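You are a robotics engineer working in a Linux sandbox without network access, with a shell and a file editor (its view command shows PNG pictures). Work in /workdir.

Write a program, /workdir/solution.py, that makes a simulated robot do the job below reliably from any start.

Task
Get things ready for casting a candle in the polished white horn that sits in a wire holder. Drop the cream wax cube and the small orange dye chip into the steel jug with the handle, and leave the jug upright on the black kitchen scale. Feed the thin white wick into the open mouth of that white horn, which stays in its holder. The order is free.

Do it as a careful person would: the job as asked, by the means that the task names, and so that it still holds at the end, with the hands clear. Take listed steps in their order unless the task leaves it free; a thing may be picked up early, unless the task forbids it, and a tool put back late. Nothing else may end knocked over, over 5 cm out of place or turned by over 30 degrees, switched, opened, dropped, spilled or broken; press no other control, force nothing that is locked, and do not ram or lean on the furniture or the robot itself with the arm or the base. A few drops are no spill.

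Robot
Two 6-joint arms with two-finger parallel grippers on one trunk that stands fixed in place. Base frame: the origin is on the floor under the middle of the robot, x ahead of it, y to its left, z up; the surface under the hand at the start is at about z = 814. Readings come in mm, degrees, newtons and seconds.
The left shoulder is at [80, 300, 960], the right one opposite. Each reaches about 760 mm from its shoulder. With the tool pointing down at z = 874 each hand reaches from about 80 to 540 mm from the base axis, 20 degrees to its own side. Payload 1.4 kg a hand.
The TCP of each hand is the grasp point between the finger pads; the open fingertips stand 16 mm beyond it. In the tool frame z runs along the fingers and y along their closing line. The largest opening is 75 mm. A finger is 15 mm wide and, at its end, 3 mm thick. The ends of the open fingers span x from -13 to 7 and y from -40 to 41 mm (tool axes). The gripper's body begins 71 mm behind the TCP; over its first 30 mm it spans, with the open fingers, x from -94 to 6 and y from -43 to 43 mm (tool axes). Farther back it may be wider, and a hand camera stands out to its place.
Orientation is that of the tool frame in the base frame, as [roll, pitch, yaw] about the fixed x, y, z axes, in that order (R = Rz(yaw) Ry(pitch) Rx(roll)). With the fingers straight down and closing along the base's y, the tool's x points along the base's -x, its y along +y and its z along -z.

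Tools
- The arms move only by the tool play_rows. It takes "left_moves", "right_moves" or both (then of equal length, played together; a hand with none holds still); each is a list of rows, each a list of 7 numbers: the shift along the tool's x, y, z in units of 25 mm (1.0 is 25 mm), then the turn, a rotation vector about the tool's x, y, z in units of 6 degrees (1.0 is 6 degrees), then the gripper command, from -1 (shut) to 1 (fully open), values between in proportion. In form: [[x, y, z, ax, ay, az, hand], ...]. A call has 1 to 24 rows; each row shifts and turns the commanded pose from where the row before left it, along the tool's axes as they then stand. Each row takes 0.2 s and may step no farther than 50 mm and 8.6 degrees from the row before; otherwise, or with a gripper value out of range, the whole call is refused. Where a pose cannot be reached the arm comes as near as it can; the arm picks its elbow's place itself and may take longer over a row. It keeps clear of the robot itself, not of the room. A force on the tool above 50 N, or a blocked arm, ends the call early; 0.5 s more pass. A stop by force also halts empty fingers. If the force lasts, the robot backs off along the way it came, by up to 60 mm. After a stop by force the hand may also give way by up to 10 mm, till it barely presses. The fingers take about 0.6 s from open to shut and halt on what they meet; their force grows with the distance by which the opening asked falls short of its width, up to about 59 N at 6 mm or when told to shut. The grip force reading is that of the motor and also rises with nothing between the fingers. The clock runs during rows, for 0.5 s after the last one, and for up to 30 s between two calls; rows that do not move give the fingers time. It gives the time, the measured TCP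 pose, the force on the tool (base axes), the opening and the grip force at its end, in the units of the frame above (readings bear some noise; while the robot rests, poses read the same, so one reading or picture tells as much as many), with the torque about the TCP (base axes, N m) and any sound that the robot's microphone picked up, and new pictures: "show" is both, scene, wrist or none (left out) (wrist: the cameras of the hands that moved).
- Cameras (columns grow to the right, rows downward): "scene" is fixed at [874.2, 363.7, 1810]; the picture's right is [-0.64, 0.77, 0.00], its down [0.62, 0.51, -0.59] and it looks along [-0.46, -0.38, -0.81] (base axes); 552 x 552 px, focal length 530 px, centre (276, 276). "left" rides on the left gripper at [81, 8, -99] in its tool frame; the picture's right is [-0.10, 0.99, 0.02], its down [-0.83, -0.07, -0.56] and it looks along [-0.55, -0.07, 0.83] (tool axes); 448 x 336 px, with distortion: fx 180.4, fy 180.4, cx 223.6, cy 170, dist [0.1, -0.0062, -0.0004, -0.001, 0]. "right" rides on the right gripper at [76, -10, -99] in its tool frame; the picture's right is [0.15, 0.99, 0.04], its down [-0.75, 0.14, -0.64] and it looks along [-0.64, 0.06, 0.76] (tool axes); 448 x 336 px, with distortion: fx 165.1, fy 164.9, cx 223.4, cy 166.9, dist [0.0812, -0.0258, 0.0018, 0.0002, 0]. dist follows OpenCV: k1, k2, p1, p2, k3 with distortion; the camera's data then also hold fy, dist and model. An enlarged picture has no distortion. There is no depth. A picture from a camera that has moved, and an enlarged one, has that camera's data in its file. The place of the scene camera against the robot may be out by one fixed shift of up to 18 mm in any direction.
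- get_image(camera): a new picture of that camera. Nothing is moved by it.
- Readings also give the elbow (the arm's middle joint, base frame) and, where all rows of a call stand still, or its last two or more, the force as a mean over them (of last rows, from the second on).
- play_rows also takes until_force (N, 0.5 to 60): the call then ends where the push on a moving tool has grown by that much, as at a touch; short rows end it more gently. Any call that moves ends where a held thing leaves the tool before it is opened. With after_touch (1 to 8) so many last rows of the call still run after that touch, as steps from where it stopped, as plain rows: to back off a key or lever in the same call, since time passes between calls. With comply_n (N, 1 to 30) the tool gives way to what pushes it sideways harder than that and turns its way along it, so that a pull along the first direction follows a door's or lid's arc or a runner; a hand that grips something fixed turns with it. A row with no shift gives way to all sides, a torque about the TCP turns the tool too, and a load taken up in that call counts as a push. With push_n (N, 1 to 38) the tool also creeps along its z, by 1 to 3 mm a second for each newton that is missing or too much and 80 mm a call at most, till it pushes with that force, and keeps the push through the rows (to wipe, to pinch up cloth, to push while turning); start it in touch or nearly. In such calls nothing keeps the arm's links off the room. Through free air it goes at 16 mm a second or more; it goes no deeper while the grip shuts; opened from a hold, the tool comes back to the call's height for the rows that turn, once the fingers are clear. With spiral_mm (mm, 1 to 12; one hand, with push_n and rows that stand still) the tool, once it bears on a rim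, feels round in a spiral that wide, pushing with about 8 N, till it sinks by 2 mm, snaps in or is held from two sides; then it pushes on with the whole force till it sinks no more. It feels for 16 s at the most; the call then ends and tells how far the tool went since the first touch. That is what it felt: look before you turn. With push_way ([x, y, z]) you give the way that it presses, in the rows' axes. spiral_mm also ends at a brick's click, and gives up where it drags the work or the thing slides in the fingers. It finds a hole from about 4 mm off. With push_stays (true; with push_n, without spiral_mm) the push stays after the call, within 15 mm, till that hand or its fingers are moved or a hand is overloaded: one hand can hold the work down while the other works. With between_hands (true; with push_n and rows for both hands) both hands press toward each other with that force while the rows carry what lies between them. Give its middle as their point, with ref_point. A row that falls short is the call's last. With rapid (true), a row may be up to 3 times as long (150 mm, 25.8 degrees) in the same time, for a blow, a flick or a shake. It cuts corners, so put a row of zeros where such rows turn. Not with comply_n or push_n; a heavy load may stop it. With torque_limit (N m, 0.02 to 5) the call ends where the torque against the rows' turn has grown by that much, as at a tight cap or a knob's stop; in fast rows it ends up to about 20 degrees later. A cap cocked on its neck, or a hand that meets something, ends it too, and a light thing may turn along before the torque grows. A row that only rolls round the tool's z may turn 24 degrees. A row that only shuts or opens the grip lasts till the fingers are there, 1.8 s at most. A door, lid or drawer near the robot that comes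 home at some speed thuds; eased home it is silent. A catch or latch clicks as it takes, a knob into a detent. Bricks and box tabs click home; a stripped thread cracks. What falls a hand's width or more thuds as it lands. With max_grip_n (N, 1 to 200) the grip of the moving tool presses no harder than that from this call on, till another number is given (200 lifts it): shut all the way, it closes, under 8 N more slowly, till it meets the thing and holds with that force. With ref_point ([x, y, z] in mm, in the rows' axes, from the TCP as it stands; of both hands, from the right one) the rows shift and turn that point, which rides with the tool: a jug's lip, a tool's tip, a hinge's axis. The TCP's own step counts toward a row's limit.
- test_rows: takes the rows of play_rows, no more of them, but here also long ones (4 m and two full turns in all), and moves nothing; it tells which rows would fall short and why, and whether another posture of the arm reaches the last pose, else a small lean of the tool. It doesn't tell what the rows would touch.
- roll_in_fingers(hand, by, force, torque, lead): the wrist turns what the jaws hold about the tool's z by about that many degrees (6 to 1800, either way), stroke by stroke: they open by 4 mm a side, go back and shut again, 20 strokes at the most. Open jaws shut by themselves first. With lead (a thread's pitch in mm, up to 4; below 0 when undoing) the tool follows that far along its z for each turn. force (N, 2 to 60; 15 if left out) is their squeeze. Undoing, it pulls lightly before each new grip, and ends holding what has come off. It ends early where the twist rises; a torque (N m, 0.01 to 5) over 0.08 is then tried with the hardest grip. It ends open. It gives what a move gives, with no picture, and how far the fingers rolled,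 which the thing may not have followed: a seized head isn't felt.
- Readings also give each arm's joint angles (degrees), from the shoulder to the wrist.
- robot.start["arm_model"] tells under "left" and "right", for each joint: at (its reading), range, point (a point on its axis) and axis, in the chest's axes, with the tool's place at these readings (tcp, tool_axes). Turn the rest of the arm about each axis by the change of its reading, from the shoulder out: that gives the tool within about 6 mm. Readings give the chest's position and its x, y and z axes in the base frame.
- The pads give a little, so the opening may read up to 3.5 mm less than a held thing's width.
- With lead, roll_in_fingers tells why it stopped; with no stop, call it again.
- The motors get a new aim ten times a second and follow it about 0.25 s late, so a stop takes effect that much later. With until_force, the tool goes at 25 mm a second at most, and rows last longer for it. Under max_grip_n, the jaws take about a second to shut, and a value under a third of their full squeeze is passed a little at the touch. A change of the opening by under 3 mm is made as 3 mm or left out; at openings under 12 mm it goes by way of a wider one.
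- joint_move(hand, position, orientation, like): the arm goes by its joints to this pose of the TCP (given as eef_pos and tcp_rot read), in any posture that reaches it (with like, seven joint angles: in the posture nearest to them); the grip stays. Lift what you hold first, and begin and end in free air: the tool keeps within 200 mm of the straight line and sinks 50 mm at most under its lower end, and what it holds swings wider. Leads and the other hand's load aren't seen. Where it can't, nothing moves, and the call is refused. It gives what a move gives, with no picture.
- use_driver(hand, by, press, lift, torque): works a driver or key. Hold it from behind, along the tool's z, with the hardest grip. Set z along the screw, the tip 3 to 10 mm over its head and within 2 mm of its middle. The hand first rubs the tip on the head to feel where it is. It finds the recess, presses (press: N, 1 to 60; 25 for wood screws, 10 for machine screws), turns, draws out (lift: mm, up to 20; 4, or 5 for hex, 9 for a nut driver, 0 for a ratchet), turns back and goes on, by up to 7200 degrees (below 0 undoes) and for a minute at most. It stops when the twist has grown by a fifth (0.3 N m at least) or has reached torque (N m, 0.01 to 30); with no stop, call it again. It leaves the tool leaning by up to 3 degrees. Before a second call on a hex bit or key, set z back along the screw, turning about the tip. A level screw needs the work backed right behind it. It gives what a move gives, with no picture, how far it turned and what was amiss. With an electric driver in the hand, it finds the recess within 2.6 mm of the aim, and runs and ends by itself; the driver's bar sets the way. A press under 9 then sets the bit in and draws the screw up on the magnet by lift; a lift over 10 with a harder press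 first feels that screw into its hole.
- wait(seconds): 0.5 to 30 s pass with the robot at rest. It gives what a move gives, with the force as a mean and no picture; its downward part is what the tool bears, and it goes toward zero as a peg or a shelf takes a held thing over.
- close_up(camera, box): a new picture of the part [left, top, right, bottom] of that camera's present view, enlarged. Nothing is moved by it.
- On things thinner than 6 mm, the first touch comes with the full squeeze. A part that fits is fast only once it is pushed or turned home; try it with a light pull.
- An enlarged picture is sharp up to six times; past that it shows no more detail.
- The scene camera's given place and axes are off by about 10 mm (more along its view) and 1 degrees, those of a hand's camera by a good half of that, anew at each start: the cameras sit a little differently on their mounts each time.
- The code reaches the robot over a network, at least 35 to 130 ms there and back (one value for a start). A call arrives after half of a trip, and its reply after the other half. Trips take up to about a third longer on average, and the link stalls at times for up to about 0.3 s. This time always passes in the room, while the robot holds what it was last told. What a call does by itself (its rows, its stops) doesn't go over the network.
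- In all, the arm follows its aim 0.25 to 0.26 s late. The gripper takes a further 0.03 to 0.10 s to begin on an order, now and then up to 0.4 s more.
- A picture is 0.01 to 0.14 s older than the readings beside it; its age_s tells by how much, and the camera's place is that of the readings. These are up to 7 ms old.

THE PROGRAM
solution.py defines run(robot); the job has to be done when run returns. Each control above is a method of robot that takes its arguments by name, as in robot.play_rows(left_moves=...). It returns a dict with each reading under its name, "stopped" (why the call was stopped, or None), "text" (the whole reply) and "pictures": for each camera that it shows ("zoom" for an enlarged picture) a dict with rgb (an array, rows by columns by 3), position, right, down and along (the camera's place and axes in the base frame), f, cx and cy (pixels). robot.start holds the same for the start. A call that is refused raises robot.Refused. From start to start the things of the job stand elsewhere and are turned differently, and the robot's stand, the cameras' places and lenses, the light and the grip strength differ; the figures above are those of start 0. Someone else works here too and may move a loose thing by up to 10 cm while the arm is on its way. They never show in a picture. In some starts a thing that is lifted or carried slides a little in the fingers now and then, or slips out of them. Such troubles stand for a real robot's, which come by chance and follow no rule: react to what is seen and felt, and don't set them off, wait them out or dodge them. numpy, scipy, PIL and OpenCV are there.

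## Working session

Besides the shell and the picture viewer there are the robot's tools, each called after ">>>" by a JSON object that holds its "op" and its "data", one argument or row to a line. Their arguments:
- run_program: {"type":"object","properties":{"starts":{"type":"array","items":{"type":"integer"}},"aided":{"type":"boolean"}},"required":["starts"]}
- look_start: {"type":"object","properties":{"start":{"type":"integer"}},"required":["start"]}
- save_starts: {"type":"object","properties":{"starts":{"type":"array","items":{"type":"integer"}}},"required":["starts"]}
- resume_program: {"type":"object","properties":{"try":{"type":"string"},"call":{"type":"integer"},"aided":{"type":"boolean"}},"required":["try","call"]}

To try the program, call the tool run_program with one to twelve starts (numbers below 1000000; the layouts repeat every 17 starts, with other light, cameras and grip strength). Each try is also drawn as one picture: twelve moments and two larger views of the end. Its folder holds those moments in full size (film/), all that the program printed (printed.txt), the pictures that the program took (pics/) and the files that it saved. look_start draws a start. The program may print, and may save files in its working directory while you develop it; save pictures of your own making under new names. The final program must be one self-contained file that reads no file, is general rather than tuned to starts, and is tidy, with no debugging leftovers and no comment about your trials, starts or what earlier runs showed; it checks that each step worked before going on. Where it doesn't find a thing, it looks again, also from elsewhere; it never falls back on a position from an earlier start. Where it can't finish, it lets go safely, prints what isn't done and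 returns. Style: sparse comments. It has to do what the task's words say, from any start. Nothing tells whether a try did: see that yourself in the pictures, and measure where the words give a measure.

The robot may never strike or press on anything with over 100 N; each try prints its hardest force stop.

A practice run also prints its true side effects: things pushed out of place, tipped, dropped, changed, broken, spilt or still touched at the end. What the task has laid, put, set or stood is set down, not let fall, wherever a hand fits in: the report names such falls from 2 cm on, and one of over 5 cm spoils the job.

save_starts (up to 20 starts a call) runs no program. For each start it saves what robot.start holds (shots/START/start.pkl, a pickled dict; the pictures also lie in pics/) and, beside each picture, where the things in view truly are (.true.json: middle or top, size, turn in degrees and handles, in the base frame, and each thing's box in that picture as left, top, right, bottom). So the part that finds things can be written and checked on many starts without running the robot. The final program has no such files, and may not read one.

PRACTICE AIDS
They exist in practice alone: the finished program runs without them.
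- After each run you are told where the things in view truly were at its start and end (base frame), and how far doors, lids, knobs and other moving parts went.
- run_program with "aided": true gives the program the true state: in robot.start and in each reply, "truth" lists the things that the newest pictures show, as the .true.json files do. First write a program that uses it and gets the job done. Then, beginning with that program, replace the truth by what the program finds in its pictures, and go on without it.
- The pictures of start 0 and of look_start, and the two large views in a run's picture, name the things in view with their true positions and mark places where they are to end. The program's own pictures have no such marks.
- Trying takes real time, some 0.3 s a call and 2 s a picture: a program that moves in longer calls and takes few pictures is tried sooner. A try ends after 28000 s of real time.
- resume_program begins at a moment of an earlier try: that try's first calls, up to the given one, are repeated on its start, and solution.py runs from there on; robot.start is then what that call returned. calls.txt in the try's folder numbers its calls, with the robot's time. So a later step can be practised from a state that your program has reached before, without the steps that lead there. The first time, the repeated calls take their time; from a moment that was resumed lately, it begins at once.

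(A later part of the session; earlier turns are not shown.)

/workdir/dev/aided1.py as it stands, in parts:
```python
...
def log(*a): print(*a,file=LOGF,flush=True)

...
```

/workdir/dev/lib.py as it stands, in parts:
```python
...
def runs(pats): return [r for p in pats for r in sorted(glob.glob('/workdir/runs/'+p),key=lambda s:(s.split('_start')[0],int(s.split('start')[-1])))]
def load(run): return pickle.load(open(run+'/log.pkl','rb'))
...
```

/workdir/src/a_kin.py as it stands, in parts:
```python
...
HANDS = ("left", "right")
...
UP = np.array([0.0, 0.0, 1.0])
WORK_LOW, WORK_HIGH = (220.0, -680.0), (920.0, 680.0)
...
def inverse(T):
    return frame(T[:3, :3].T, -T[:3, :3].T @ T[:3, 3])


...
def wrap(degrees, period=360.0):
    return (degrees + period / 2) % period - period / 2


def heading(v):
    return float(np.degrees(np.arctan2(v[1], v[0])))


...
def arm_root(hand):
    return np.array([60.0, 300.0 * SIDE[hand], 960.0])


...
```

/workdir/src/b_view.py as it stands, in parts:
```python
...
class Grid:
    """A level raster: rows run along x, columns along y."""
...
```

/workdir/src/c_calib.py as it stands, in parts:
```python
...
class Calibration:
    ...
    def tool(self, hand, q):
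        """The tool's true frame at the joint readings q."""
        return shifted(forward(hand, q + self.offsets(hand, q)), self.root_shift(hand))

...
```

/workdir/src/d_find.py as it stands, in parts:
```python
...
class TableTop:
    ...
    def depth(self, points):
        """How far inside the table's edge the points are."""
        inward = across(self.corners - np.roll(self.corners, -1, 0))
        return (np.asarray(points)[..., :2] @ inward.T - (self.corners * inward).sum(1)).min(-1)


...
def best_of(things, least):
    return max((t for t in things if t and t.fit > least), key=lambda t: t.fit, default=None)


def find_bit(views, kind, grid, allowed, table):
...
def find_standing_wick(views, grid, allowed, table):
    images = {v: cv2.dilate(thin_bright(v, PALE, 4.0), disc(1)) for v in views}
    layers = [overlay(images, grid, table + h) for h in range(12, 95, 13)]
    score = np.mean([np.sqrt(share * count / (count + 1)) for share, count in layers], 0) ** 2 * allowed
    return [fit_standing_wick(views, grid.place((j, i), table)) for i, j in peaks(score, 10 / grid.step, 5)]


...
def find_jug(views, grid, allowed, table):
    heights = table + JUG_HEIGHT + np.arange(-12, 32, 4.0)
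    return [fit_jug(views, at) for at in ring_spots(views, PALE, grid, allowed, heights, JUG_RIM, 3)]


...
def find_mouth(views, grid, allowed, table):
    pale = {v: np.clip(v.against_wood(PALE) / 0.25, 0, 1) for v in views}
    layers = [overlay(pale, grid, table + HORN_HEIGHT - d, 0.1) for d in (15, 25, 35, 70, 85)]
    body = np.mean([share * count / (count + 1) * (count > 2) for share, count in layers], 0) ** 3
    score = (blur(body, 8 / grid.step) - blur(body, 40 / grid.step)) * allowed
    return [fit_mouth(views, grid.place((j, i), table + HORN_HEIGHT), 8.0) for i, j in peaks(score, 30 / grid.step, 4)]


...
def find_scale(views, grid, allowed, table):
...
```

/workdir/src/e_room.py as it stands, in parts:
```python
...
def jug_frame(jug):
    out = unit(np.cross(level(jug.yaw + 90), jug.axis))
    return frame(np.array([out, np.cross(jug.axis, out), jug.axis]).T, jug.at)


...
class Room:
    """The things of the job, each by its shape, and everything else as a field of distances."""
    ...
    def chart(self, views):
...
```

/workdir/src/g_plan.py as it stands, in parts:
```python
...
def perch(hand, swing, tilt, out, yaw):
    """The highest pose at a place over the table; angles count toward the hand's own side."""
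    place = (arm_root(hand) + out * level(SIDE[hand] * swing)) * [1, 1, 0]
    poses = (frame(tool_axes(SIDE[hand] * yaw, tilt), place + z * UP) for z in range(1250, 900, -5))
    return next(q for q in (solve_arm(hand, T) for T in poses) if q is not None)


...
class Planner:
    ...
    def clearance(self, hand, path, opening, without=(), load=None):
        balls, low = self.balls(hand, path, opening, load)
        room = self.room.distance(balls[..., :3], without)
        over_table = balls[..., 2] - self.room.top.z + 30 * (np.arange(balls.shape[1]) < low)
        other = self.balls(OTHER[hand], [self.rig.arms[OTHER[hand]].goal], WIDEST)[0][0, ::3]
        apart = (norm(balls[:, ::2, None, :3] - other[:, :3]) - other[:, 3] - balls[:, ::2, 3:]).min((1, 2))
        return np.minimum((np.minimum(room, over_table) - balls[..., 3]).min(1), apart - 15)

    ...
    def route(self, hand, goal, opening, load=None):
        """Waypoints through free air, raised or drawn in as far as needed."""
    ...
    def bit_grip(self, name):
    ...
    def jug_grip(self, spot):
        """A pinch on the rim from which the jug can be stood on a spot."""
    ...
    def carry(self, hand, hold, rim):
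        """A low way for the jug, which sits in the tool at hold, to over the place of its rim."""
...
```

```bash
cd /workdir && cat dev/lib.py dev/par.sh dev/t10.py dev/t17.py dev/t14.py dev/tags.py dev/mont.py; cat dev/aided1.py
```

```text
import os
os.environ['OPENBLAS_NUM_THREADS']='1'
import glob,pickle,sys,time,itertools
for _f in sorted(glob.glob('/workdir/src/*.py')): exec(compile(open(_f).read(),_f,'exec'))
sys.path.insert(0,'/workdir/dev')
from mont import mont
cv2.setNumThreads(1)
np.set_printoptions(precision=1,suppress=True,linewidth=220)
def runs(pats): return [r for p in pats for r in sorted(glob.glob('/workdir/runs/'+p),key=lambda s:(s.split('_start')[0],int(s.split('start')[-1])))]
def load(run): return pickle.load(open(run+'/log.pkl','rb'))
def mkview(p):
    v=View(p,p['cam'],p['now'],bool(p['box'])); v.tag=p['tag']; v.truth=p.get('truth'); return v
def bgr(v): return v.rgb[...,::-1].copy()
def dots(im,uv,c=(0,255,0),r=1):
    for u in np.reshape(uv,(-1,2)): cv2.circle(im,tuple(np.clip(u*8,-9e4,9e4).round().astype(int)),int(r*8),c,-1,cv2.LINE_AA,3)
def upright(v,im): return cv2.resize(im,(336,336),interpolation=cv2.INTER_AREA) if v.camera=='scene' else im[::-1,::-1].copy()
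def true_jug(T):
    J=T['big wax jug']; c=np.array(J['centre'])-level(J['yaw'])*(J['size'][0]-J['size'][1])/2; c[2]=J['foot_top_z'][1]
    return c,J['yaw'],J['size'][2]
def true_mouth(T):
    H=T['polished horn']; m=np.array(H['centre'])+level(H['yaw'])*(-H['size'][0]/2+H['size'][1]/2); m[2]=H['foot_top_z'][1]
    return m,H['yaw']
def later(cal,L,rx,reg=True):
    import re; out=[]
    for p in L[25:]:
        if re.fullmatch(rx,p['tag']):
            v=mkview(p); cal.add(v); out.append(v)
            if reg and v.camera!='scene' and v.stance.sheet is None: cal.register(v)
    return out
#!/bin/bash
# usage: par.sh script [args] : runs on the standard sets in two halves
python "$@" '004_*' '005_start[0-4]' > /tmp/a.txt 2>&1 &
python "$@" '005_start[5-9]' '005_start1?' > /tmp/b.txt 2>&1
wait; cat /tmp/a.txt /tmp/b.txt
exec(open('/workdir/dev/lib.py').read())
def chip_err(v,cal):
    t=v.truth['dye chip']; P=np.array(t['centre']); P[2]+=cal.table-t['foot_top_z'][0]
    if not v.sees(P): return None
    G=Grid(P-25,P+25,.5); o,s=G.lay(v,v.rgb,P[2]); o=o.astype(float); r=(o[...,0]-o[...,1])/(o.sum(2)+60)
    m=r>(r.max()+np.median(r))/2
    if r.max()-np.median(r)<0.08: return None
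    xy=G.xy[m]; return (xy.min(0)+xy.max(0))/2-P[:2]
for run in runs(sys.argv[1:]):
    L=load(run); st=dict(L[0]['now'],pictures={p['cam']:p for p in L[:3]})
    t0=time.time(); cal=Calibration(st); V=[mkview(p) for p in L[:25]]
    for v in V: cal.add(v)
    sup=cal.solve(); t1=time.time()
    zt=L[24]['truth']['wax cube']['foot_top_z'][0]
    E=np.array([e for v in V[3:] if v.enlarged and (e:=chip_err(v,cal)) is not None])
    print(run[-7:],f'sup {sup:.0f} dz {cal.table-zt:.1f} chip',np.median(E,0),'sc',cal.x[1:7],sum(len(t[2]) for t in cal.ties if 'scene' in (t[0].camera,t[1].camera)),'L',cal.x[13:19],'R',cal.x[28:34],'tcp',*[cal.tool(h,cal.first[h])[:3,3]-forward(h,cal.first[h])[:3,3] for h in HANDS])
    pickle.dump((cal,V),open(run+'/cal.pkl','wb'))
exec(open('/workdir/dev/lib.py').read())
def show(name,f,P,extra=lambda t:''):
    t0=time.time(); F=sorted([t for t in f() if t],key=lambda t:-t.fit)
    if not F: return f'{name} NONE'
    return f"{name} {F[0].at-P}{extra(F[0])} {F[0].fit:.2f}/{F[1].fit if len(F)>1 else 0:.2f} {time.time()-t0:.1f}s"
for run in runs(sys.argv[2:]):
    cal,V=pickle.load(open(run+'/cal.pkl','rb')); T=V[24].truth; V=V[3:]; z=cal.table
    G=Grid(WORK_LOW,WORK_HIGH,2.); A=TableTop(V,z).depth(G.xy)>0; G4=Grid(WORK_LOW,WORK_HIGH,4.); o=[]; w=sys.argv[1]
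    if 'b' in w:
        for n in BITS: o.append(show(n[4:],lambda:find_bit(V,BITS[n],G,A,z),T[n]['centre'],lambda t:f" y{wrap(t.yaw-T[n]['yaw'],90):.0f} {t.size}"))
    if 'w' in w: o.append(show('wick',lambda:find_standing_wick(V,G,A,z),np.r_[T['tabbed wick']['centre'][:2],z]))
    c,y,h=true_jug(T)
    if 'j' in w: o.append(show('jug',lambda:find_jug(V,G,A,z),c,lambda t:f" y{wrap(t.yaw-y):.0f} r{t.radius*125/h:.1f}"))
    if 'm' in w: o.append(show('mouth',lambda:find_mouth(V,G,A,z),true_mouth(T)[0],lambda t:f" r{t.radius*125/h:.1f}"))
    if 'M' in w: W=later(cal,load(run),'horn',False); m=best_of(find_mouth(V,G,A,z),0); o.append(show('mouth',lambda:[fit_mouth(V+W,m.at)],true_mouth(T)[0],lambda t:f' r{t.radius*125/h:.1f}'))
    if 's' in w: o.append(show('scale',lambda:find_scale(V,G4,A[::2,::2],z),np.r_[T['kitchen scale']['centre'][:2],z+17],lambda t:f" y{wrap(t.yaw-T['kitchen scale']['yaw']-90):.0f}"))
    print(run[-2:],' | '.join(o))
exec(open('/workdir/dev/lib.py').read())
ims=[]
for run in runs(sys.argv[1:]):
    cal,V=pickle.load(open(run+'/cal.pkl','rb')); t0=time.time(); T=V[-1].truth; V=V[3:]
    top=TableTop(V,cal.table); G4=Grid(WORK_LOW,WORK_HIGH,4.); sc=best_of(find_scale(V,G4,top.depth(G4.xy)>0,top.z),0)
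    W=Grid(WORK_LOW,WORK_HIGH,5.); Hh=relief(V,W,top,sc)
    hm=cv2.resize(cv2.applyColorMap(np.clip(Hh,0,255).astype(np.uint8),cv2.COLORMAP_TURBO),None,fx=2,fy=2,interpolation=0)
    cv2.polylines(hm,[np.int32(W.cell(top.corners)*2)],True,(128,128,128))
    for n,r in (('linseed oil bottle',25),('funnel',53),('wax cube',20),('tabbed wick',7)):
        if n in T: cv2.circle(hm,tuple(np.int32(W.cell(T[n]['centre'])*2+1)),int(r/2.5),(255,255,255),1)
    for c,r in ((true_jug(T)[0],49),(true_mouth(T)[0],27)): cv2.circle(hm,tuple(np.int32(W.cell(c)*2+1)),int(r/2.5),(255,255,255),1)
    hm=hm[::-1,::-1].copy(); cv2.putText(hm,run[-2:],(3,270),0,.6,(255,255,255)); ims.append(hm)
print(time.time()-t0); mont(ims,3,'dev/v.png',1)
import pickle,cv2,sys,re
sys.path.insert(0,'/workdir/dev')
from mont import mont
L=pickle.load(open(f'/workdir/runs/{sys.argv[1]}/log.pkl','rb'))
ims=[]
for i,p in enumerate(L):
    if re.fullmatch(sys.argv[2],p['tag']) or re.fullmatch(sys.argv[2],p['tag']+':'+p['cam']) or re.fullmatch(sys.argv[2],str(i)):
        im=p['rgb'][...,::-1]
        im=cv2.resize(im,(336,336),interpolation=cv2.INTER_AREA) if p['cam']=='scene' else im[::-1,::-1].copy()
        cv2.putText(im,f"{i} {p['tag']} {p['cam']}",(3,14),0,0.5,(0,255,255),1); ims.append(im)
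mont(ims,int(sys.argv[3]) if len(sys.argv)>3 else 4,'/workdir/dev/v.png',float(sys.argv[4]) if len(sys.argv)>4 else 1)
import cv2,sys,numpy as np
def mont(ims,cols,out,scale=1.0):
    h=max(i.shape[0] for i in ims); w=max(i.shape[1] for i in ims)
    rows=(len(ims)+cols-1)//cols
    M=np.zeros((rows*h,cols*w,3),np.uint8)
    for k,i in enumerate(ims):
        if i.ndim==2: i=cv2.cvtColor(i,cv2.COLOR_GRAY2BGR)
        M[(k//cols)*h:(k//cols)*h+i.shape[0],(k%cols)*w:(k%cols)*w+i.shape[1]]=i
    if scale!=1: M=cv2.resize(M,None,fx=scale,fy=scale,interpolation=cv2.INTER_AREA if scale<1 else cv2.INTER_CUBIC)
    cv2.imwrite(out,M)
if __name__=='__main__':
    cols=int(sys.argv[1]); sc=float(sys.argv[2])
    ims=[]
    for f in sys.argv[3:]:
        i=cv2.imread(f); cv2.putText(i,f.split('/')[-1][:-4],(3,14),0,0.5,(0,255,255),1); ims.append(i)
    mont(ims,cols,'/workdir/dev/v.png',sc)

import pickle, time
np.set_printoptions(precision=1,suppress=True,linewidth=200)
LOGF=open('log.txt','w')
def log(*a): print(*a,file=LOGF,flush=True)

class Rig:
    def __init__(s, robot):
        s.robot=robot; s.now=robot.start
        s.aim={h:solve_arm(h,pose_of(s.now,h),-5) for h in HANDS}; s.grip={h:1.0 for h in HANDS}; s.log=[]; s.T={}
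        for c,p in robot.start['pictures'].items(): s.keep(p,c,None,'start',robot.start)
    def keep(s,p,cam,box,tag,r):
        for t in r.get('truth',[]): s.T[t['name']]=t
        p=dict(p); p.update(cam=cam,box=box,tag=tag,truth=dict(s.T),now={k:v for k,v in s.now.items() if k not in('pictures','truth')})
        s.log.append(p)
    def tool(s,h): return pose_of(s.now,h)
    def follow(s,paths,speed=35,**kw):
        n=1;dense={}
        for h,Q in paths.items():
            Q=np.array([s.aim[h]]+list(Q)); t=np.linspace(0,len(Q)-1,8*len(Q)-7)
            D=np.array([np.interp(t,np.arange(len(Q)),c) for c in Q.T]).T
            P=[forward(h,q) for q in D]; d=np.array([to_twist(inverse(a)@b) for a,b in zip(P,P[1:])])
            cost=np.r_[0,np.cumsum(np.maximum(norm(d[:,:3]),norm(d[:,3:])*5)+1e-9)]
            dense[h]=(cost/cost[-1],D); n=max(n,int(np.ceil(cost[-1]/speed)))
        w=np.r_[.3,.7,np.ones(n-2),.7,.3] if n>2 else np.ones(n)
        at=np.r_[0,np.cumsum(w)]/w.sum(); rows={}
        for h,(c,D) in dense.items():
            P=[forward(h,q) for q in np.array([np.interp(at,c,x) for x in D.T]).T]
            rows[h]=[[*map(float,to_twist(inverse(a)@b)/[25,25,25,6,6,6]),s.grip[h]] for a,b in zip(P,P[1:])]
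            s.aim[h]=D[-1]
        for i in range(0,len(w),24):
            s.now=s.robot.play_rows(**{h+'_moves':r[i:i+24] for h,r in rows.items()},**kw)
            extra=[l for l in s.now['text'].split('\n') if not l.startswith(('left_','right_','chest','time_s','left joints','right joints'))]
            if extra: log('   !!',s.now['stopped'],extra)
            if s.now['stopped']:
                for h in paths: s.aim[h]=solve_arm(h,s.tool(h),-5)
                return False
        return True
    def line(s,h,T,speed=15,**kw):
        A=forward(h,s.aim[h]); d=to_twist(inverse(A)@T)
        return s.follow({h:[solve_arm(h,A@from_twist(d*t),-2) for t in np.linspace(0,1,6)[1:]]},speed,**kw)
    def settle(s,h,T,n=3):
        for i in range(n):
            e=T[:3,3]-s.tool(h)[:3,3]; log('     settle',e)
            if norm(e)<1.3: return
            s.line(h,shifted(forward(h,s.aim[h]),e*0.9))
        log('     settled',T[:3,3]-s.tool(h)[:3,3])
    def jaws(s,h,mm,**kw):
        s.grip[h]=mm/37.5-1; s.follow({h:[s.aim[h]]},**kw); s.say(h,'jaws %d'%mm)
    def say(s,h,tag):
        log(tag,s.now['time_s'],h,'pos',s.tool(h)[:3,3],'lag',s.tool(h)[:3,3]-forward(h,s.aim[h])[:3,3],'F',s.now[h+'_ft_force'],'open',s.now[h+'_opening'],s.now[h+'_finger_force'])
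    def snap(s,cam,box=None,tag=''):
        r=s.robot.close_up(camera=cam,box=box) if box else s.robot.get_image(camera=cam)
        s.keep(r['pictures']['zoom' if box else cam],cam,box,tag,r)
    def zoom(s,cam,X,radius,tag):
        v=View(s.robot.start['pictures'][cam],cam,s.robot.start)
        if cam!='scene': v.T=s.tool(cam)@inverse(pose_of(s.robot.start,cam))@v.T
        uv=v.project(X); hh=np.clip(radius/v.pixel_mm(X),v.size[1]/12,v.size[1]/2)*v.size/v.size[1]
        uv=np.clip(uv,hh,v.size-hh)
        s.snap(cam,[int(round(a)) for a in (*(uv-hh),*(uv+hh))],tag)
    def show(s,*names):
        for n in names: t=s.T[n]; log('   T',n,t['centre'],t['yaw'],t['tilt'],t['foot_top_z'],t['size'])

def perch(hand,swing,tilt,r,yaw):
    s=SIDE[hand]
    for z in range(1250,900,-5):
        q=solve_arm(hand,frame(tool_axes(s*yaw,tilt),(arm_root(hand)+r*level(s*swing))*[1,1,0]+z*UP))
        if q is not None: return q
STANCES=[(10,32,300,-30),(-20,20,280,-5),(-55,26,340,-10)]
def home(h): return perch(h,5,30,290,5)
def azim(h,p): return heading(np.array(p)-arm_root(h))
def near(p): return min(HANDS,key=lambda h:norm(np.array(p)-arm_root(h)))

def survey(g):
    g.follow({h:[solve_arm(h,frame(tool_axes(0,4),g.tool(h)[:3,3]+[0,0,45])),solve_arm(h,frame(tool_axes(0,16),g.tool(h)[:3,3]+[0,0,125]))] for h in HANDS})
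    for k in range(3):
        g.follow({'left':[perch('left',*STANCES[k])],'right':[perch('right',*STANCES[2-k])]})
        for h in HANDS:
            g.snap(h,tag='survey')
            g.snap(h,[0,0,240,180],tag='surveyL'); g.snap(h,[208,0,448,180],tag='surveyR')
    g.follow({h:[home(h)] for h in HANDS})
    g.snap('scene',tag='survey'); g.zoom('scene',[520,-40,860],400,'surveyZ')
    for h in HANDS: g.snap(h,tag='home')

def wick(g):
    w=g.T['tabbed wick']; H=g.T['polished horn']
    mouth=np.array(H['centre'])+level(H['yaw'])*(-H['size'][0]/2+H['size'][1]/2); mouth[2]=H['foot_top_z'][1]
    for c in ('scene',)+HANDS: g.zoom(c,mouth-40*UP,90,'horn'); g.zoom(c,w['centre'],80,'wick')
    h=near(mouth); P=np.array([*w['centre'][:2],w['foot_top_z'][1]-16]); L=w['size'][2]-16
    R=tool_axes(azim(h,P),58); G=frame(R,P-R[:,2]*5)
    g.grip[h]=0.2
    g.follow({h:[solve_arm(h,shifted(G,-90*R[:,2]+90*UP)),solve_arm(h,shifted(G,-70*R[:,2]+20*UP))]})
    g.snap(h,tag='wick_pre'); g.zoom(h,w['centre'],70,'wick_pre'); g.show('tabbed wick')
    w=g.T['tabbed wick']; P=np.array([*w['centre'][:2],w['foot_top_z'][1]-16]); G=frame(R,P-R[:,2]*5)
    g.line(h,shifted(G,-35*R[:,2])); g.snap(h,tag='wick_pre2'); g.show('tabbed wick')
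    g.line(h,G); g.settle(h,G); g.snap(h,tag='wick_at'); g.show('tabbed wick')
    g.jaws(h,0); g.snap(h,tag='wick_shut'); g.show('tabbed wick')
    g.line(h,shifted(G,60*UP)); g.say(h,'lift')
    yaw=azim(h,mouth)
    def hold(tab,lean):
        R=tool_axes(yaw,58+lean); d=tool_axes(yaw,lean)[:,2]
        return frame(R,tab-d*L-R[:,2]*5)
    lean=next(a for a in range(15,60,3) if solve_arm(h,hold(mouth+20*UP,a),3) is not None); log('lean',lean)
    E=hold(mouth+20*UP,lean)
    g.follow({h:[solve_arm(h,shifted(G,100*UP-80*level(yaw))),solve_arm(h,shifted(E,-80*level(yaw))),solve_arm(h,E)]},25); g.settle(h,E); g.say(h,'over')
    for c in ('scene',)+HANDS: g.zoom(c,mouth+40*UP,90,'over')
    g.snap(h,tag='over'); g.show('tabbed wick')
    g.line(h,hold(mouth-10*UP,lean),8)
    l2=next(a for a in range(15,60,2) if solve_arm(h,hold(mouth-5*level(yaw)+tool_axes(yaw,a)[:,2]*(L-20),a),1) is not None); log('lean',l2)
    g.line(h,hold(mouth-5*level(yaw)+tool_axes(yaw,l2)[:,2]*(L-20),l2),8); g.say(h,'in')
    for c in ('scene',OTHER[h]): g.zoom(c,mouth,90,'in')
    g.show('tabbed wick')
    g.jaws(h,25)
    g.line(h,shifted(forward(h,g.aim[h]),25*UP-70*level(yaw)))
    for c in ('scene',OTHER[h]): g.zoom(c,mouth,60,'out')
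    g.show('tabbed wick','polished horn')
    g.follow({h:[home(h)]})

def jug_of(g):
    J=g.T['big wax jug']; c=np.array(J['centre'])-level(J['yaw'])*(J['size'][0]-J['size'][1])/2; c[2]=J['foot_top_z'][1]
    return c,J['yaw'],J['size'][2]

def bit(g,name):
    for attempt in range(3):
        t=g.T[name]; P=np.array(t['centre']); rim=jug_of(g)[0]
        for c in ('scene',)+HANDS: g.zoom(c,P,60,name)
        h=near(rim)
        if norm(P-arm_root(h))>610: log('skip',name); return
        yaw=azim(h,P)+wrap(t['yaw']-azim(h,P),90)
        def G(tilt):
            R=tool_axes(yaw,tilt); T=frame(R,P-R[:,2]*8); T[2,3]+=t['foot_top_z'][0]+(2 if name=='dye chip' else 6)-apply(T,[7,0,16])[2]; return T
        tilt=next((a for a in range(5,38,3) if all(solve_arm(h,shifted(G(a),z*UP),2) is not None for z in(0,110))),None)
        if tilt is None: log('skip',name); return
        T=G(tilt); g.grip[h]=(t['size'][0]+24)/37.5-1; log(name,h,'tilt',tilt)
        g.follow({h:[perch(h,SIDE[h]*azim(h,P),30,340,SIDE[h]*azim(h,P)),solve_arm(h,shifted(T,110*UP))]})
        g.snap(h,tag=name+'_pre'); g.zoom(h,P,50,name+'_pre'); g.show(name)
        g.line(h,shifted(T,35*UP)); g.snap(h,tag=name+'_pre2'); g.zoom(h,P,40,name+'_pre2'); g.show(name)
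        if norm(P-g.T[name]['centre'])>3: log('MOVED'); g.line(h,shifted(T,110*UP)); continue
        g.settle(h,shifted(T,35*UP),1); g.line(h,shifted(forward(h,g.aim[h]),-35*UP),10); g.settle(h,T,2); g.zoom(h,P,40,name+'_at'); g.say(h,'at')
        g.jaws(h,0,max_grip_n=20); g.line(h,shifted(T,110*UP)); g.say(h,'lift'); g.zoom(h,g.tool(h)[:3,3],40,name+'_held'); g.show(name)
        def D(tilt):
            R=tool_axes(azim(h,rim),tilt); return frame(R,rim-R[:,2]*8-3*UP)
        tilt=next(a for a in range(15,80,3) if all(solve_arm(h,shifted(D(a),z*UP),2) is not None for z in(0,70)))
        g.follow({h:[perch(h,SIDE[h]*azim(h,P),30,420,SIDE[h]*azim(h,P)),solve_arm(h,shifted(D(tilt),70*UP))]}); g.say(h,'overjug')
        g.snap(h,tag='overjug'); g.zoom(h,rim,80,'overjug'); g.show(name,'big wax jug')
        if g.now[h+'_opening']<5: log('LOST'); continue
        rim=jug_of(g)[0]; g.line(h,shifted(D(tilt),30*UP))
        g.line(h,D(tilt)); g.jaws(h,t['size'][0]+12); g.line(h,shifted(D(tilt),70*UP)); g.zoom(h,rim,80,'dropped'); g.show(name,'big wax jug')
        g.follow({h:[home(h)]}); DONE.append((name,)); return

def jug(g):
    rim,hy,height=jug_of(g); pan=np.array(g.T['kitchen scale pan']['top']); r=38*height/126
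    for c in ('scene',)+HANDS: g.zoom(c,rim-40*UP,110,'jug'); g.zoom(c,pan,130,'scale')
    best=[]
    for h in HANDS:
        for dy in range(-50,51,10):
            for side in(1,-1):
                yaw=azim(h,rim)+dy; a=yaw+90*side
                if not 55<abs(wrap(a-hy))<125: continue
                for tilt in range(15,70,5):
                    R=tool_axes(yaw,tilt,side*LEAN); G=frame(R,rim+r*level(a)-R[:,2]*6-8*UP)
                    y2=azim(h,pan); R2=tool_axes(y2,tilt,side*LEAN); D=frame(R2,pan+height*UP+r*level(y2+90*side)-R2[:,2]*6-8*UP)
                    if all(solve_arm(h,shifted(T,z*UP),3) is not None for T in(G,D) for z in(0,60)):
                        best.append((tilt+abs(dy)*.2,h,G,D,tilt)); break
    _,h,G,D,tilt=min(best,key=lambda b:b[0]); log('jug',h,tilt)
    g.grip[h]=34/37.5-1
    g.follow({h:[perch(h,SIDE[h]*azim(h,rim),35,340,SIDE[h]*azim(h,rim)),solve_arm(h,shifted(G,60*UP))]})
    g.snap(h,tag='jug_pre'); g.zoom(h,rim,80,'jug_pre'); g.show('big wax jug')
    if norm(jug_of(g)[0]-rim)>4: log('MOVED'); return jug(g)
    g.line(h,G,10); g.settle(h,G); g.snap(h,tag='jug_at'); g.show('big wax jug'); g.jaws(h,0,max_grip_n=200); g.zoom('scene',rim-40*UP,130,'jug_shut'); g.show('big wax jug')
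    g.line(h,shifted(G,20*UP),8); g.say(h,'lift20'); g.snap(h,tag='jug_lift'); g.show('big wax jug')
    g.line(h,shifted(G,55*UP),8); g.say(h,'lift55'); log('qlag',joints_of(g.now,h)-g.aim[h],g.aim[h]); g.zoom('scene',rim,130,'jug_lift'); g.show('big wax jug')
    g.line(h,shifted(D,45*UP),15); g.say(h,'carried'); log('qlag',joints_of(g.now,h)-g.aim[h],g.aim[h]); g.zoom('scene',pan+80*UP,130,'jug_carried'); g.snap(h,tag='jug_carried'); g.show('big wax jug')
    for z in(20,12,6,0,-6):
        g.line(h,shifted(D,z*UP),5); g.say(h,'down%d'%z)
    g.jaws(h,30); g.line(h,shifted(D,60*UP),10); g.snap(h,tag='jug_left'); g.show('big wax jug')
    g.follow({h:[perch(h,SIDE[h]*azim(h,pan),35,340,SIDE[h]*azim(h,pan)),home(h)]})
    for c in ('scene',)+HANDS: g.zoom(c,pan+70*UP,130,'end')
LEAN=0; DONE=[]
def run(robot):
    g=Rig(robot)
    try:
        survey(g)
        for f,a in [(wick,()),(bit,('wax cube',)),(bit,('dye chip',)),(jug,()),(bit,('wax cube',)),(bit,('dye chip',))]:
            if a and norm(np.array(g.T[a[0]]['centre'][:2])-jug_of(g)[0][:2])<45 or a in DONE: continue
            try: f(g,*a)
            except Exception as e:
                log('ERR',f.__name__,repr(e))
                for h in HANDS:
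                    q=solve_arm(h,shifted(forward(h,g.aim[h]),50*UP))
                    g.follow({h:([] if q is None else [q])+[home(h)]})
    finally:
        pickle.dump(g.log,open('log.pkl','wb'))
```

View /workdir/start0/pics/000_scene.png

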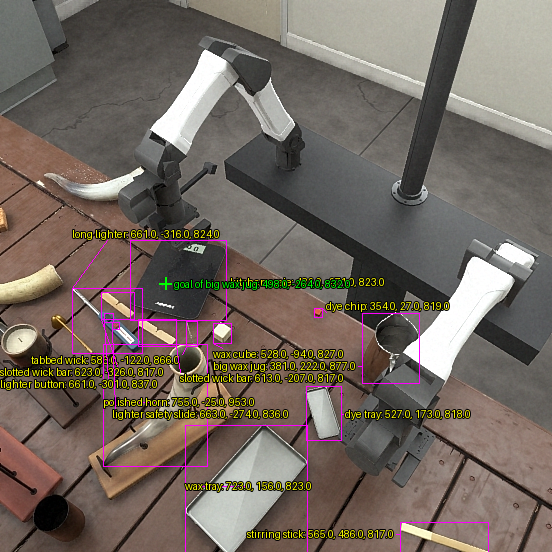

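```bash
cd /workdir && time dev/par.sh dev/t10.py | cut -c1-120
cat > dev/t20.py <<'EOF'
exec(open('/workdir/dev/lib.py').read())
class FakeRig:
    def __init__(s,cal): s.cal=cal; s.arms={h:Arm(h,perch(h,10,24,300,-30)) for h in HANDS}
    def goal(s,h): return s.cal.tool(h,s.arms[h].goal)
def build(run):
    import os
    cal,V=pickle.load(open(run+'/cal.pkl','rb')); T=V[24].truth; V=V[3:]; z=cal.table
    room=Room(); room.top=TableTop(V,z)
    G=Grid(WORK_LOW,WORK_HIGH,2.); A=room.top.depth(G.xy)>0; G4=Grid(WORK_LOW,WORK_HIGH,4.)
    if os.path.exists(run+'/things.pkl'): room.things=pickle.load(open(run+'/things.pkl','rb'))
    else:
        for n in BITS: room.things[n]=best_of(find_bit(V,BITS[n],G,A,z),0)
        room.things['wick']=best_of(find_standing_wick(V,G,A,z),0)
        room.things['jug']=best_of(find_jug(V,G,A,z),0)
        room.things['horn']=best_of(find_mouth(V,G,A,z),0)
        room.things['scale']=best_of(find_scale(V,G4,A[::2,::2],z),0)
        pickle.dump(room.things,open(run+'/things.pkl','wb'))
    room.chart(V); rig=FakeRig(cal)
    return rig,room,Planner(rig,room),T
def d(o):
    if not o: return 'NONE'
    R=o.poses[0]; tilt=np.degrees(np.arccos(-R[2,2])); yaw=heading(R[:3,1])-90
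    return f"{o.hand[0]} t{tilt:.0f} off{wrap(yaw-heading(R[:3,3]-arm_root(o.hand))):.0f} o{o.opening:.0f} r{o.room:.0f} c{o.cost:.0f}"
if __name__=='__main__':
  for run in runs(sys.argv[1:]):
    rig,room,P,T=build(run); out=[]
    for n,f in (('wick',P.wick_grip),('cube',lambda:P.bit_grip('wax cube')),('chip',lambda:P.bit_grip('dye chip')),('jug',lambda:P.jug_grip(room.things['scale'].pan))):
        t0=time.time(); o=f(); s=f'{n} {d(o)} {time.time()-t0:.1f}s'
        if o:
            t0=time.time(); w=P.route(o.hand,o.path[-1],o.opening); s+=f' rt{len(w)}/{P.clearance(o.hand,w,o.opening).min():.0f} {time.time()-t0:.1f}s'
        out.append(s)
    if o:
        rig.arms[o.hand].goal=o.path[0]; jug=room.things.pop('jug'); t0=time.time()
        c=P.carry(o.hand,inverse(o.poses[0])@jug_frame(jug),room.things['scale'].pan+JUG_HEIGHT*UP); out.append(f'carry {d(c)} {time.time()-t0:.1f}s')
    print(run[-2:],' | '.join(out))
EOF
time dev/par.sh dev/t20.py
```

```text
_start7 sup 701 dz -0.2 chip [ 0.  -0.1] sc [ 3.6 -1.8  3.2 -0.  -1.3  0.2] 252 L [-0.2  0.4 -0.9  2.8 -1.3  2.2] R [-0.
start13 sup 601 dz 1.1 chip [0.9 0.4] sc [-4.3 10.6  6.1 -0.3  0.7 -0.1] 256 L [ 0.   0.3 -0.4 -4.2 -0.6 -0.4] R [-0.2  
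_start0 sup 727 dz 0.3 chip [ 0.  -0.5] sc [-5.2  5.8  5.6 -0.1 -0.7 -0.6] 279 L [ 0.   0.  -0.5 -0.5 -0.4 -0.7] R [-0.8
_start1 sup 548 dz 1.7 chip [-0.2  0.1] sc [ 0.5  8.1 18.  -1.4  0.5  0.3] 206 L [ 0.3  0.3 -0.7  5.3  1.5  1.2] R [-0.1
_start2 sup 459 dz -1.3 chip [ 1.5 -2.2] sc [ 5.5  3.7 -3.8  0.7  0.5 -0.6] 154 L [ 0.3  0.2 -0.  -4.1  0.4 -1.9] R [-0.
_start3 sup 814 dz 0.3 chip [ 0.1 -0.1] sc [ 0.2  5.9 -0.3  0.3 -0.2 -0.3] 277 L [-0.3  0.6 -0.8  2.7 -1.9  0.8] R [ 0.1
_start4 sup 472 dz 0.4 chip [-0.2 -1.2] sc [ 5.   5.1 -0.8  0.2  0.8 -0. ] 189 L [ 0.3  0.2 -0.4 -2.5  0.4 -0.2] R [-0.2
_start5 sup 636 dz 0.4 chip [ 0.  -0.5] sc [ 3.6  0.5 -7.4  0.6 -0.1  0.5] 210 L [-0.   0.5  0.2  4.3 -0.9 -1.9] R [-0.8
_start6 sup 465 dz 0.7 chip [-0.5  0.5] sc [-5.2  9.9 -0.6  0.3  0.5  0.1] 222 L [-0.3  0.3 -0.4 -3.1 -1.8  0.5] R [ 0.4
_start8 sup 403 dz -2.3 chip [ 0.8 -0.2] sc [ 5.  11.1  2.3 -0.2  0.5 -0.1] 172 L [ 0.2  0.2 -0.2  3.2 -0.2  1.3] R [-0.
_start9 sup 457 dz 1.6 chip [-1.  2.] sc [ 7.4  7.6 -1.4 -1.5  0.3 -0.2] 159 L [ 0.5 -0.1 -0.1 -1.7  2.2  4.2] R [-0.7 -
start10 sup 508 dz -0.4 chip [-0.1 -1.2] sc [-0.2 15.4 -3.1  0.6  1.3 -0.1] 163 L [ 0.4  0.2 -0.2 -2.7 -0.8 -0.4] R [-0.
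start11 sup 639 dz 0.9 chip [ 0.8 -0.8] sc [-5.4 -3.3 10.9  0.7  0.1 -0.8] 242 L [ 0.5  0.1  0.1  1.5  1.9 -1.2] R [-0.2
start15 sup 868 dz 1.2 chip [-0.2 -0.1] sc [-0.4  3.9 10.7 -0.6  0.   0.6] 329 L [ 0.1  0.3 -0.7  1.8 -0.4  0.4] R [-0. 
t7 wick l t69 off0 o40 r20 c4 0.9s rt28/46 0.0s | cube l t15 off-25 o51 r20 c2 0.4s rt25/75 0.0s | chip l t23 off-29 o37 r28 c2 0.2s rt22/46 0.0s | jug l t48 off-19 o30 r5 c15 0.3s rt12/48 0.0s | carry l t48 off-19 o8 r27 c0 0.3s
13 wick l t63 off0 o40 r34 c0 1.4s rt26/52 0.0s | cube l t8 off59 o51 r26 c2 0.4s rt23/57 0.0s | chip l t8 off16 o37 r28 c1 0.4s rt22/62 0.0s | jug r t42 off33 o30 r8 c11 0.3s rt34/48 0.0s | carry r t42 off33 o8 r26 c2 0.2s
t0 wick r t69 off-10 o40 r26 c1 1.3s rt22/55 0.0s | cube r t30 off-20 o50 r21 c8 0.3s rt21/41 0.0s | chip l t8 off43 o38 r31 c2 0.4s rt22/37 0.0s | jug r t42 off-9 o30 r8 c8 0.2s rt34/48 0.0s | carry r t42 off-9 o8 r19 c4 0.3s
t1 wick r t58 off0 o40 r23 c2 1.4s rt16/57 0.0s | cube l t20 off-64 o51 r12 c15 0.5s rt27/33 0.0s | chip r t38 off28 o37 r24 c6 0.3s rt27/62 0.0s | jug r t36 off22 o30 r9 c8 0.2s rt30/48 0.0s | carry r t36 off22 o8 r47 c3 0.3s
t2 wick r t58 off0 o40 r24 c0 1.8s rt18/57 0.0s | cube l t23 off59 o56 r14 c14 0.5s rt24/35 0.0s | chip l t8 off-5 o37 r31 c0 0.5s rt23/58 0.0s | jug r t36 off24 o30 r9 c10 0.3s rt34/48 0.0s | carry r t36 off24 o8 r17 c5 0.3s
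t3 wick l t69 off20 o40 r21 c4 1.2s rt30/53 0.0s | cube l t15 off77 o51 r25 c3 0.4s rt26/36 0.0s | chip l t23 off-28 o37 r17 c5 0.4s rt28/57 0.0s | jug l t48 off-32 o30 r5 c16 0.3s rt14/48 0.0s | carry l t48 off-32 o8 r26 c5 0.3s
t4 wick l t63 off20 o40 r38 c1 1.9s rt29/45 0.0s | cube l t20 off-24 o50 r16 c10 0.6s rt22/47 0.0s | chip l t8 off46 o38 r31 c2 0.4s rt27/64 0.0s | jug r t30 off44 o30 r10 c4 0.3s rt30/48 0.0s | carry r t30 off44 o8 r26 c0 0.2s
t5 wick l t63 off0 o40 r31 c0 1.6s rt24/49 0.0s | cube l t15 off-43 o50 r23 c2 0.4s rt23/76 0.0s | chip l t0 off22 o37 r14 c7 0.3s rt17/30 0.0s | jug l t30 off27 o30 r10 c3 0.2s rt16/48 0.0s | carry l t30 off27 o8 r21 c3 0.3s
t6 wick l t63 off0 o40 r30 c0 1.4s rt27/57 0.0s | cube l t8 off4 o51 r33 c0 0.4s rt21/49 0.0s | chip l t38 off50 o37 r28 c5 0.3s rt23/37 0.0s | jug r t42 off-26 o30 r8 c10 0.3s rt32/48 0.0s | carry r t42 off-26 o8 r41 c2 0.3s
t8 wick l t69 off0 o40 r26 c1 1.3s rt29/57 0.0s | cube l t15 off-65 o51 r31 c3 0.4s rt29/74 0.0s | chip l t23 off29 o37 r31 c2 0.3s rt26/43 0.0s | jug l t48 off-60 o30 r5 c17 0.3s rt14/48 0.0s | carry l t48 off-60 o8 r20 c8 0.4s
t9 wick r t63 off-20 o40 r26 c1 1.1s rt26/57 0.0s | cube r t8 off-60 o51 r24 c8 0.3s rt30/68 0.0s | chip r t8 off37 o36 r17 c7 0.2s rt18/70 0.0s | jug r t42 off23 o30 r7 c9 0.2s rt23/48 0.0s | carry r t42 off23 o8 r31 c5 0.3s
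10 wick r t63 off40 o40 r20 c4 1.6s rt21/52 0.0s | cube l t30 off23 o50 r31 c3 0.3s rt25/70 0.0s | chip l t8 off37 o38 r31 c1 0.4s rt19/74 0.0s | jug l t48 off22 o30 r5 c15 0.3s rt18/48 0.0s | carry l t48 off22 o8 r26 c2 0.4s
11 wick l t58 off0 o40 r33 c0 1.8s rt26/56 0.0s | cube l t20 off56 o50 r13 c14 0.5s rt22/49 0.0s | chip r t38 off40 o38 r7 c22 0.6s rt32/23 0.1s | jug l t36 off-31 o30 r9 c6 0.3s rt10/48 0.0s | carry l t36 off-31 o8 r26 c2 0.3s
15 wick r t58 off0 o40 r29 c0 1.7s rt20/57 0.0s | cube l t15 off67 o50 r29 c3 0.5s rt21/47 0.0s | chip l t15 off-50 o36 r31 c2 0.4s rt27/56 0.0s | jug r t42 off16 o30 r8 c11 0.4s rt34/48 0.0s | carry r t42 off16 o8 r26 c0 0.3s
real	0m25.959s
user	0m47.865s
sys	0m3.036s

real	0m51.668s
user	1m39.913s
sys	0m2.012s
```

```bash
cd /workdir && python dev/tags.py 005_start0 'wick_pre.*|wick_at|wick_shut|over|in|out' 4
```

```text
(no output)
```

View /workdir/dev/v.png

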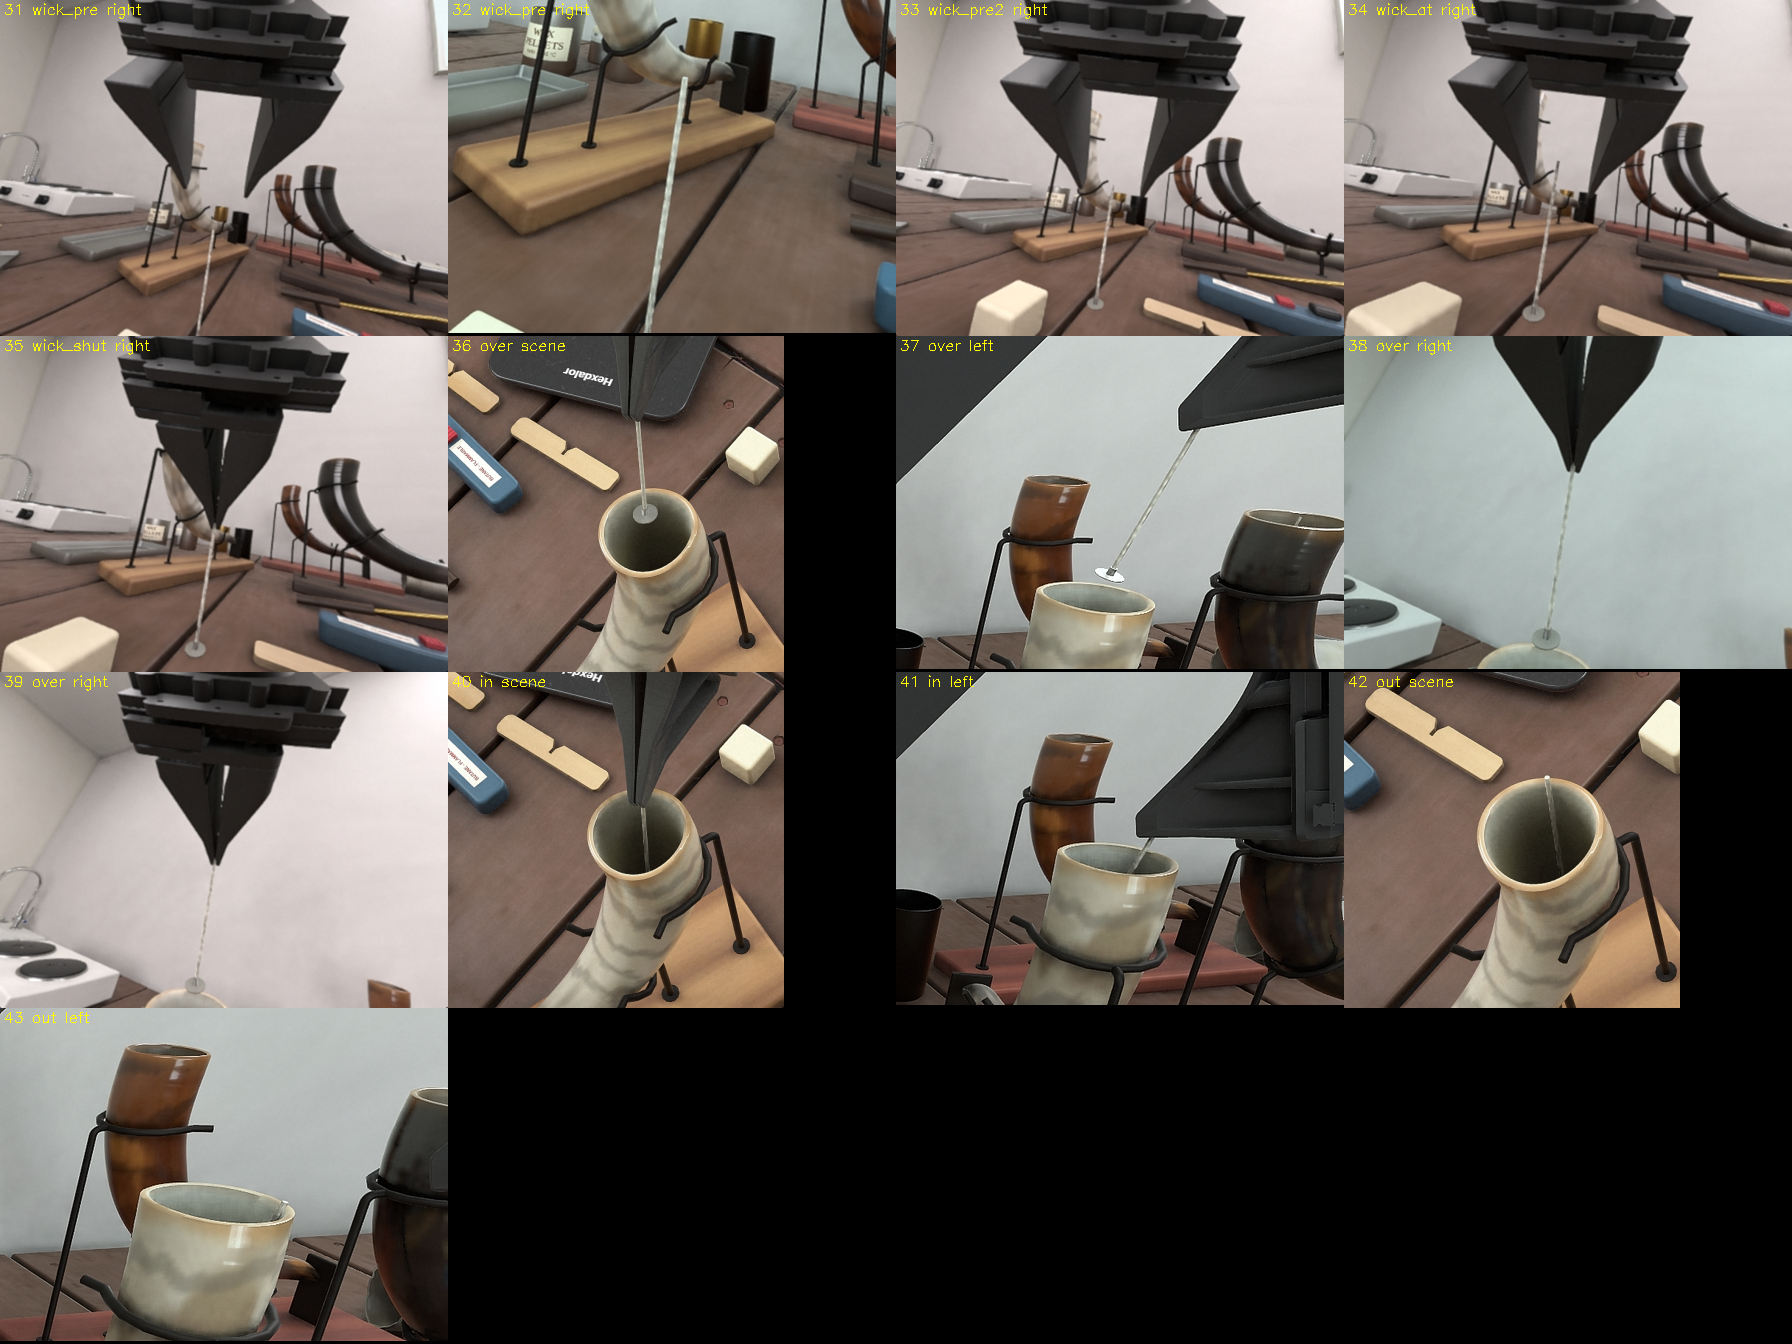

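```bash
cd /workdir && grep -h "heard\|!!" runs/005_start{0,5,6}/log.txt | cut -c1-220 | head -20; python - <<'EOF'
import pickle
L=pickle.load(open('/workdir/runs/005_start0/log.pkl','rb'))
print(L[40]['now'].keys()); print(L[40]['now']['text']); print([k for k in L[40] if k not in('rgb','now','truth')]); print(list(L[40]['truth']))
print(L[40]['truth']['tabbed wick']); print(L[38]['truth']['tabbed wick'])
EOF
```

```text
   !! None ['heard: thud']
   !! None ['heard: thud']
   !! None ['heard: thud']
   !! None ['heard: thud']
   !! stopped in row 10 (left hand): the held thing left the tool; the commanded pose is now the measured one ['stopped in row 10 (left hand): the held thing left the tool; the commanded pose is now the measured one']
dict_keys(['stopped', 'text', 'time_s', 'left_eef_pos', 'left_tcp_rot', 'left_ft_force', 'left_moment', 'left_opening', 'left_finger_force', 'left_joint angles', 'left_elbow', 'right_eef_pos', 'right_tcp_rot', 'right_ft_force', 'right_moment', 'right_opening', 'right_finger_force', 'right_joint angles', 'right_elbow', "right joints allow a turn about the tool's z of", 'chest position', 'chest axes'])
time_s: 38.0
left_eef_pos: [352.0, 326.1, 1153.7]
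left_tcp_rot: [-179.9, 29.6, -174.9]
left_ft_force: [1.1, -0.9, 1.3]
left_moment: [0.0, 0.01, 0.07]
left_opening: 75.0
left_finger_force: 0.1
left_joint angles: [-5.2, -0.4, 0.0, 64.7, 86.1, 89.9, -0.1]
left_elbow: [78.0, 302.1, 1224.0]
right_eef_pos: [659.3, -11.7, 1069.4]
right_tcp_rot: [-179.9, 73.0, -154.3]
right_ft_force: [0.9, 0.9, 1.5]
right_moment: [-0.05, 0.04, 0.01]
right_opening: 1.3
right_finger_force: 58.4
right_joint angles: [25.7, 42.2, 0.0, 55.7, 9.1, 90.1, 0.0]
right_elbow: [238.0, -214.1, 1155.9]
right joints allow a turn about the tool's z of: [110.0, -110.0]
chest position: [0.2, 0.1, 960.0]
chest axes: [[1.0, 0.0, 0.0], [0.0, 1.0, 0.0], [0.0, 0.0, 1.0]]
['position', 'right', 'down', 'along', 'f', 'cx', 'cy', 'age_s', 'cam', 'box', 'tag']
['wax cube', 'big wax jug', 'dye chip', 'kitchen scale pan', 'tabbed wick', 'polished horn', 'kitchen scale tare button', 'kitchen scale', 'dye tray', 'stirring stick', 'slotted wick bar', 'lighter button', 'lighter safety slide', 'long lighter', 'wax tray', 'cow horn', 'candle snuffer', 'oak horn stand', 'horn candle', 'candle tin']
{'name': 'tabbed wick', 'centre': [671.0, -8.0, 1030.0], 'size': [14.0, 14.0, 103.0], 'yaw': -94.0, 'tilt': 14, 'foot_top_z': [978.0, 1082.0]}
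{'name': 'tabbed wick', 'centre': [662.0, -12.0, 1106.0], 'size': [14.0, 14.0, 103.0], 'yaw': -94.0, 'tilt': 14, 'foot_top_z': [1053.0, 1158.0]}
```

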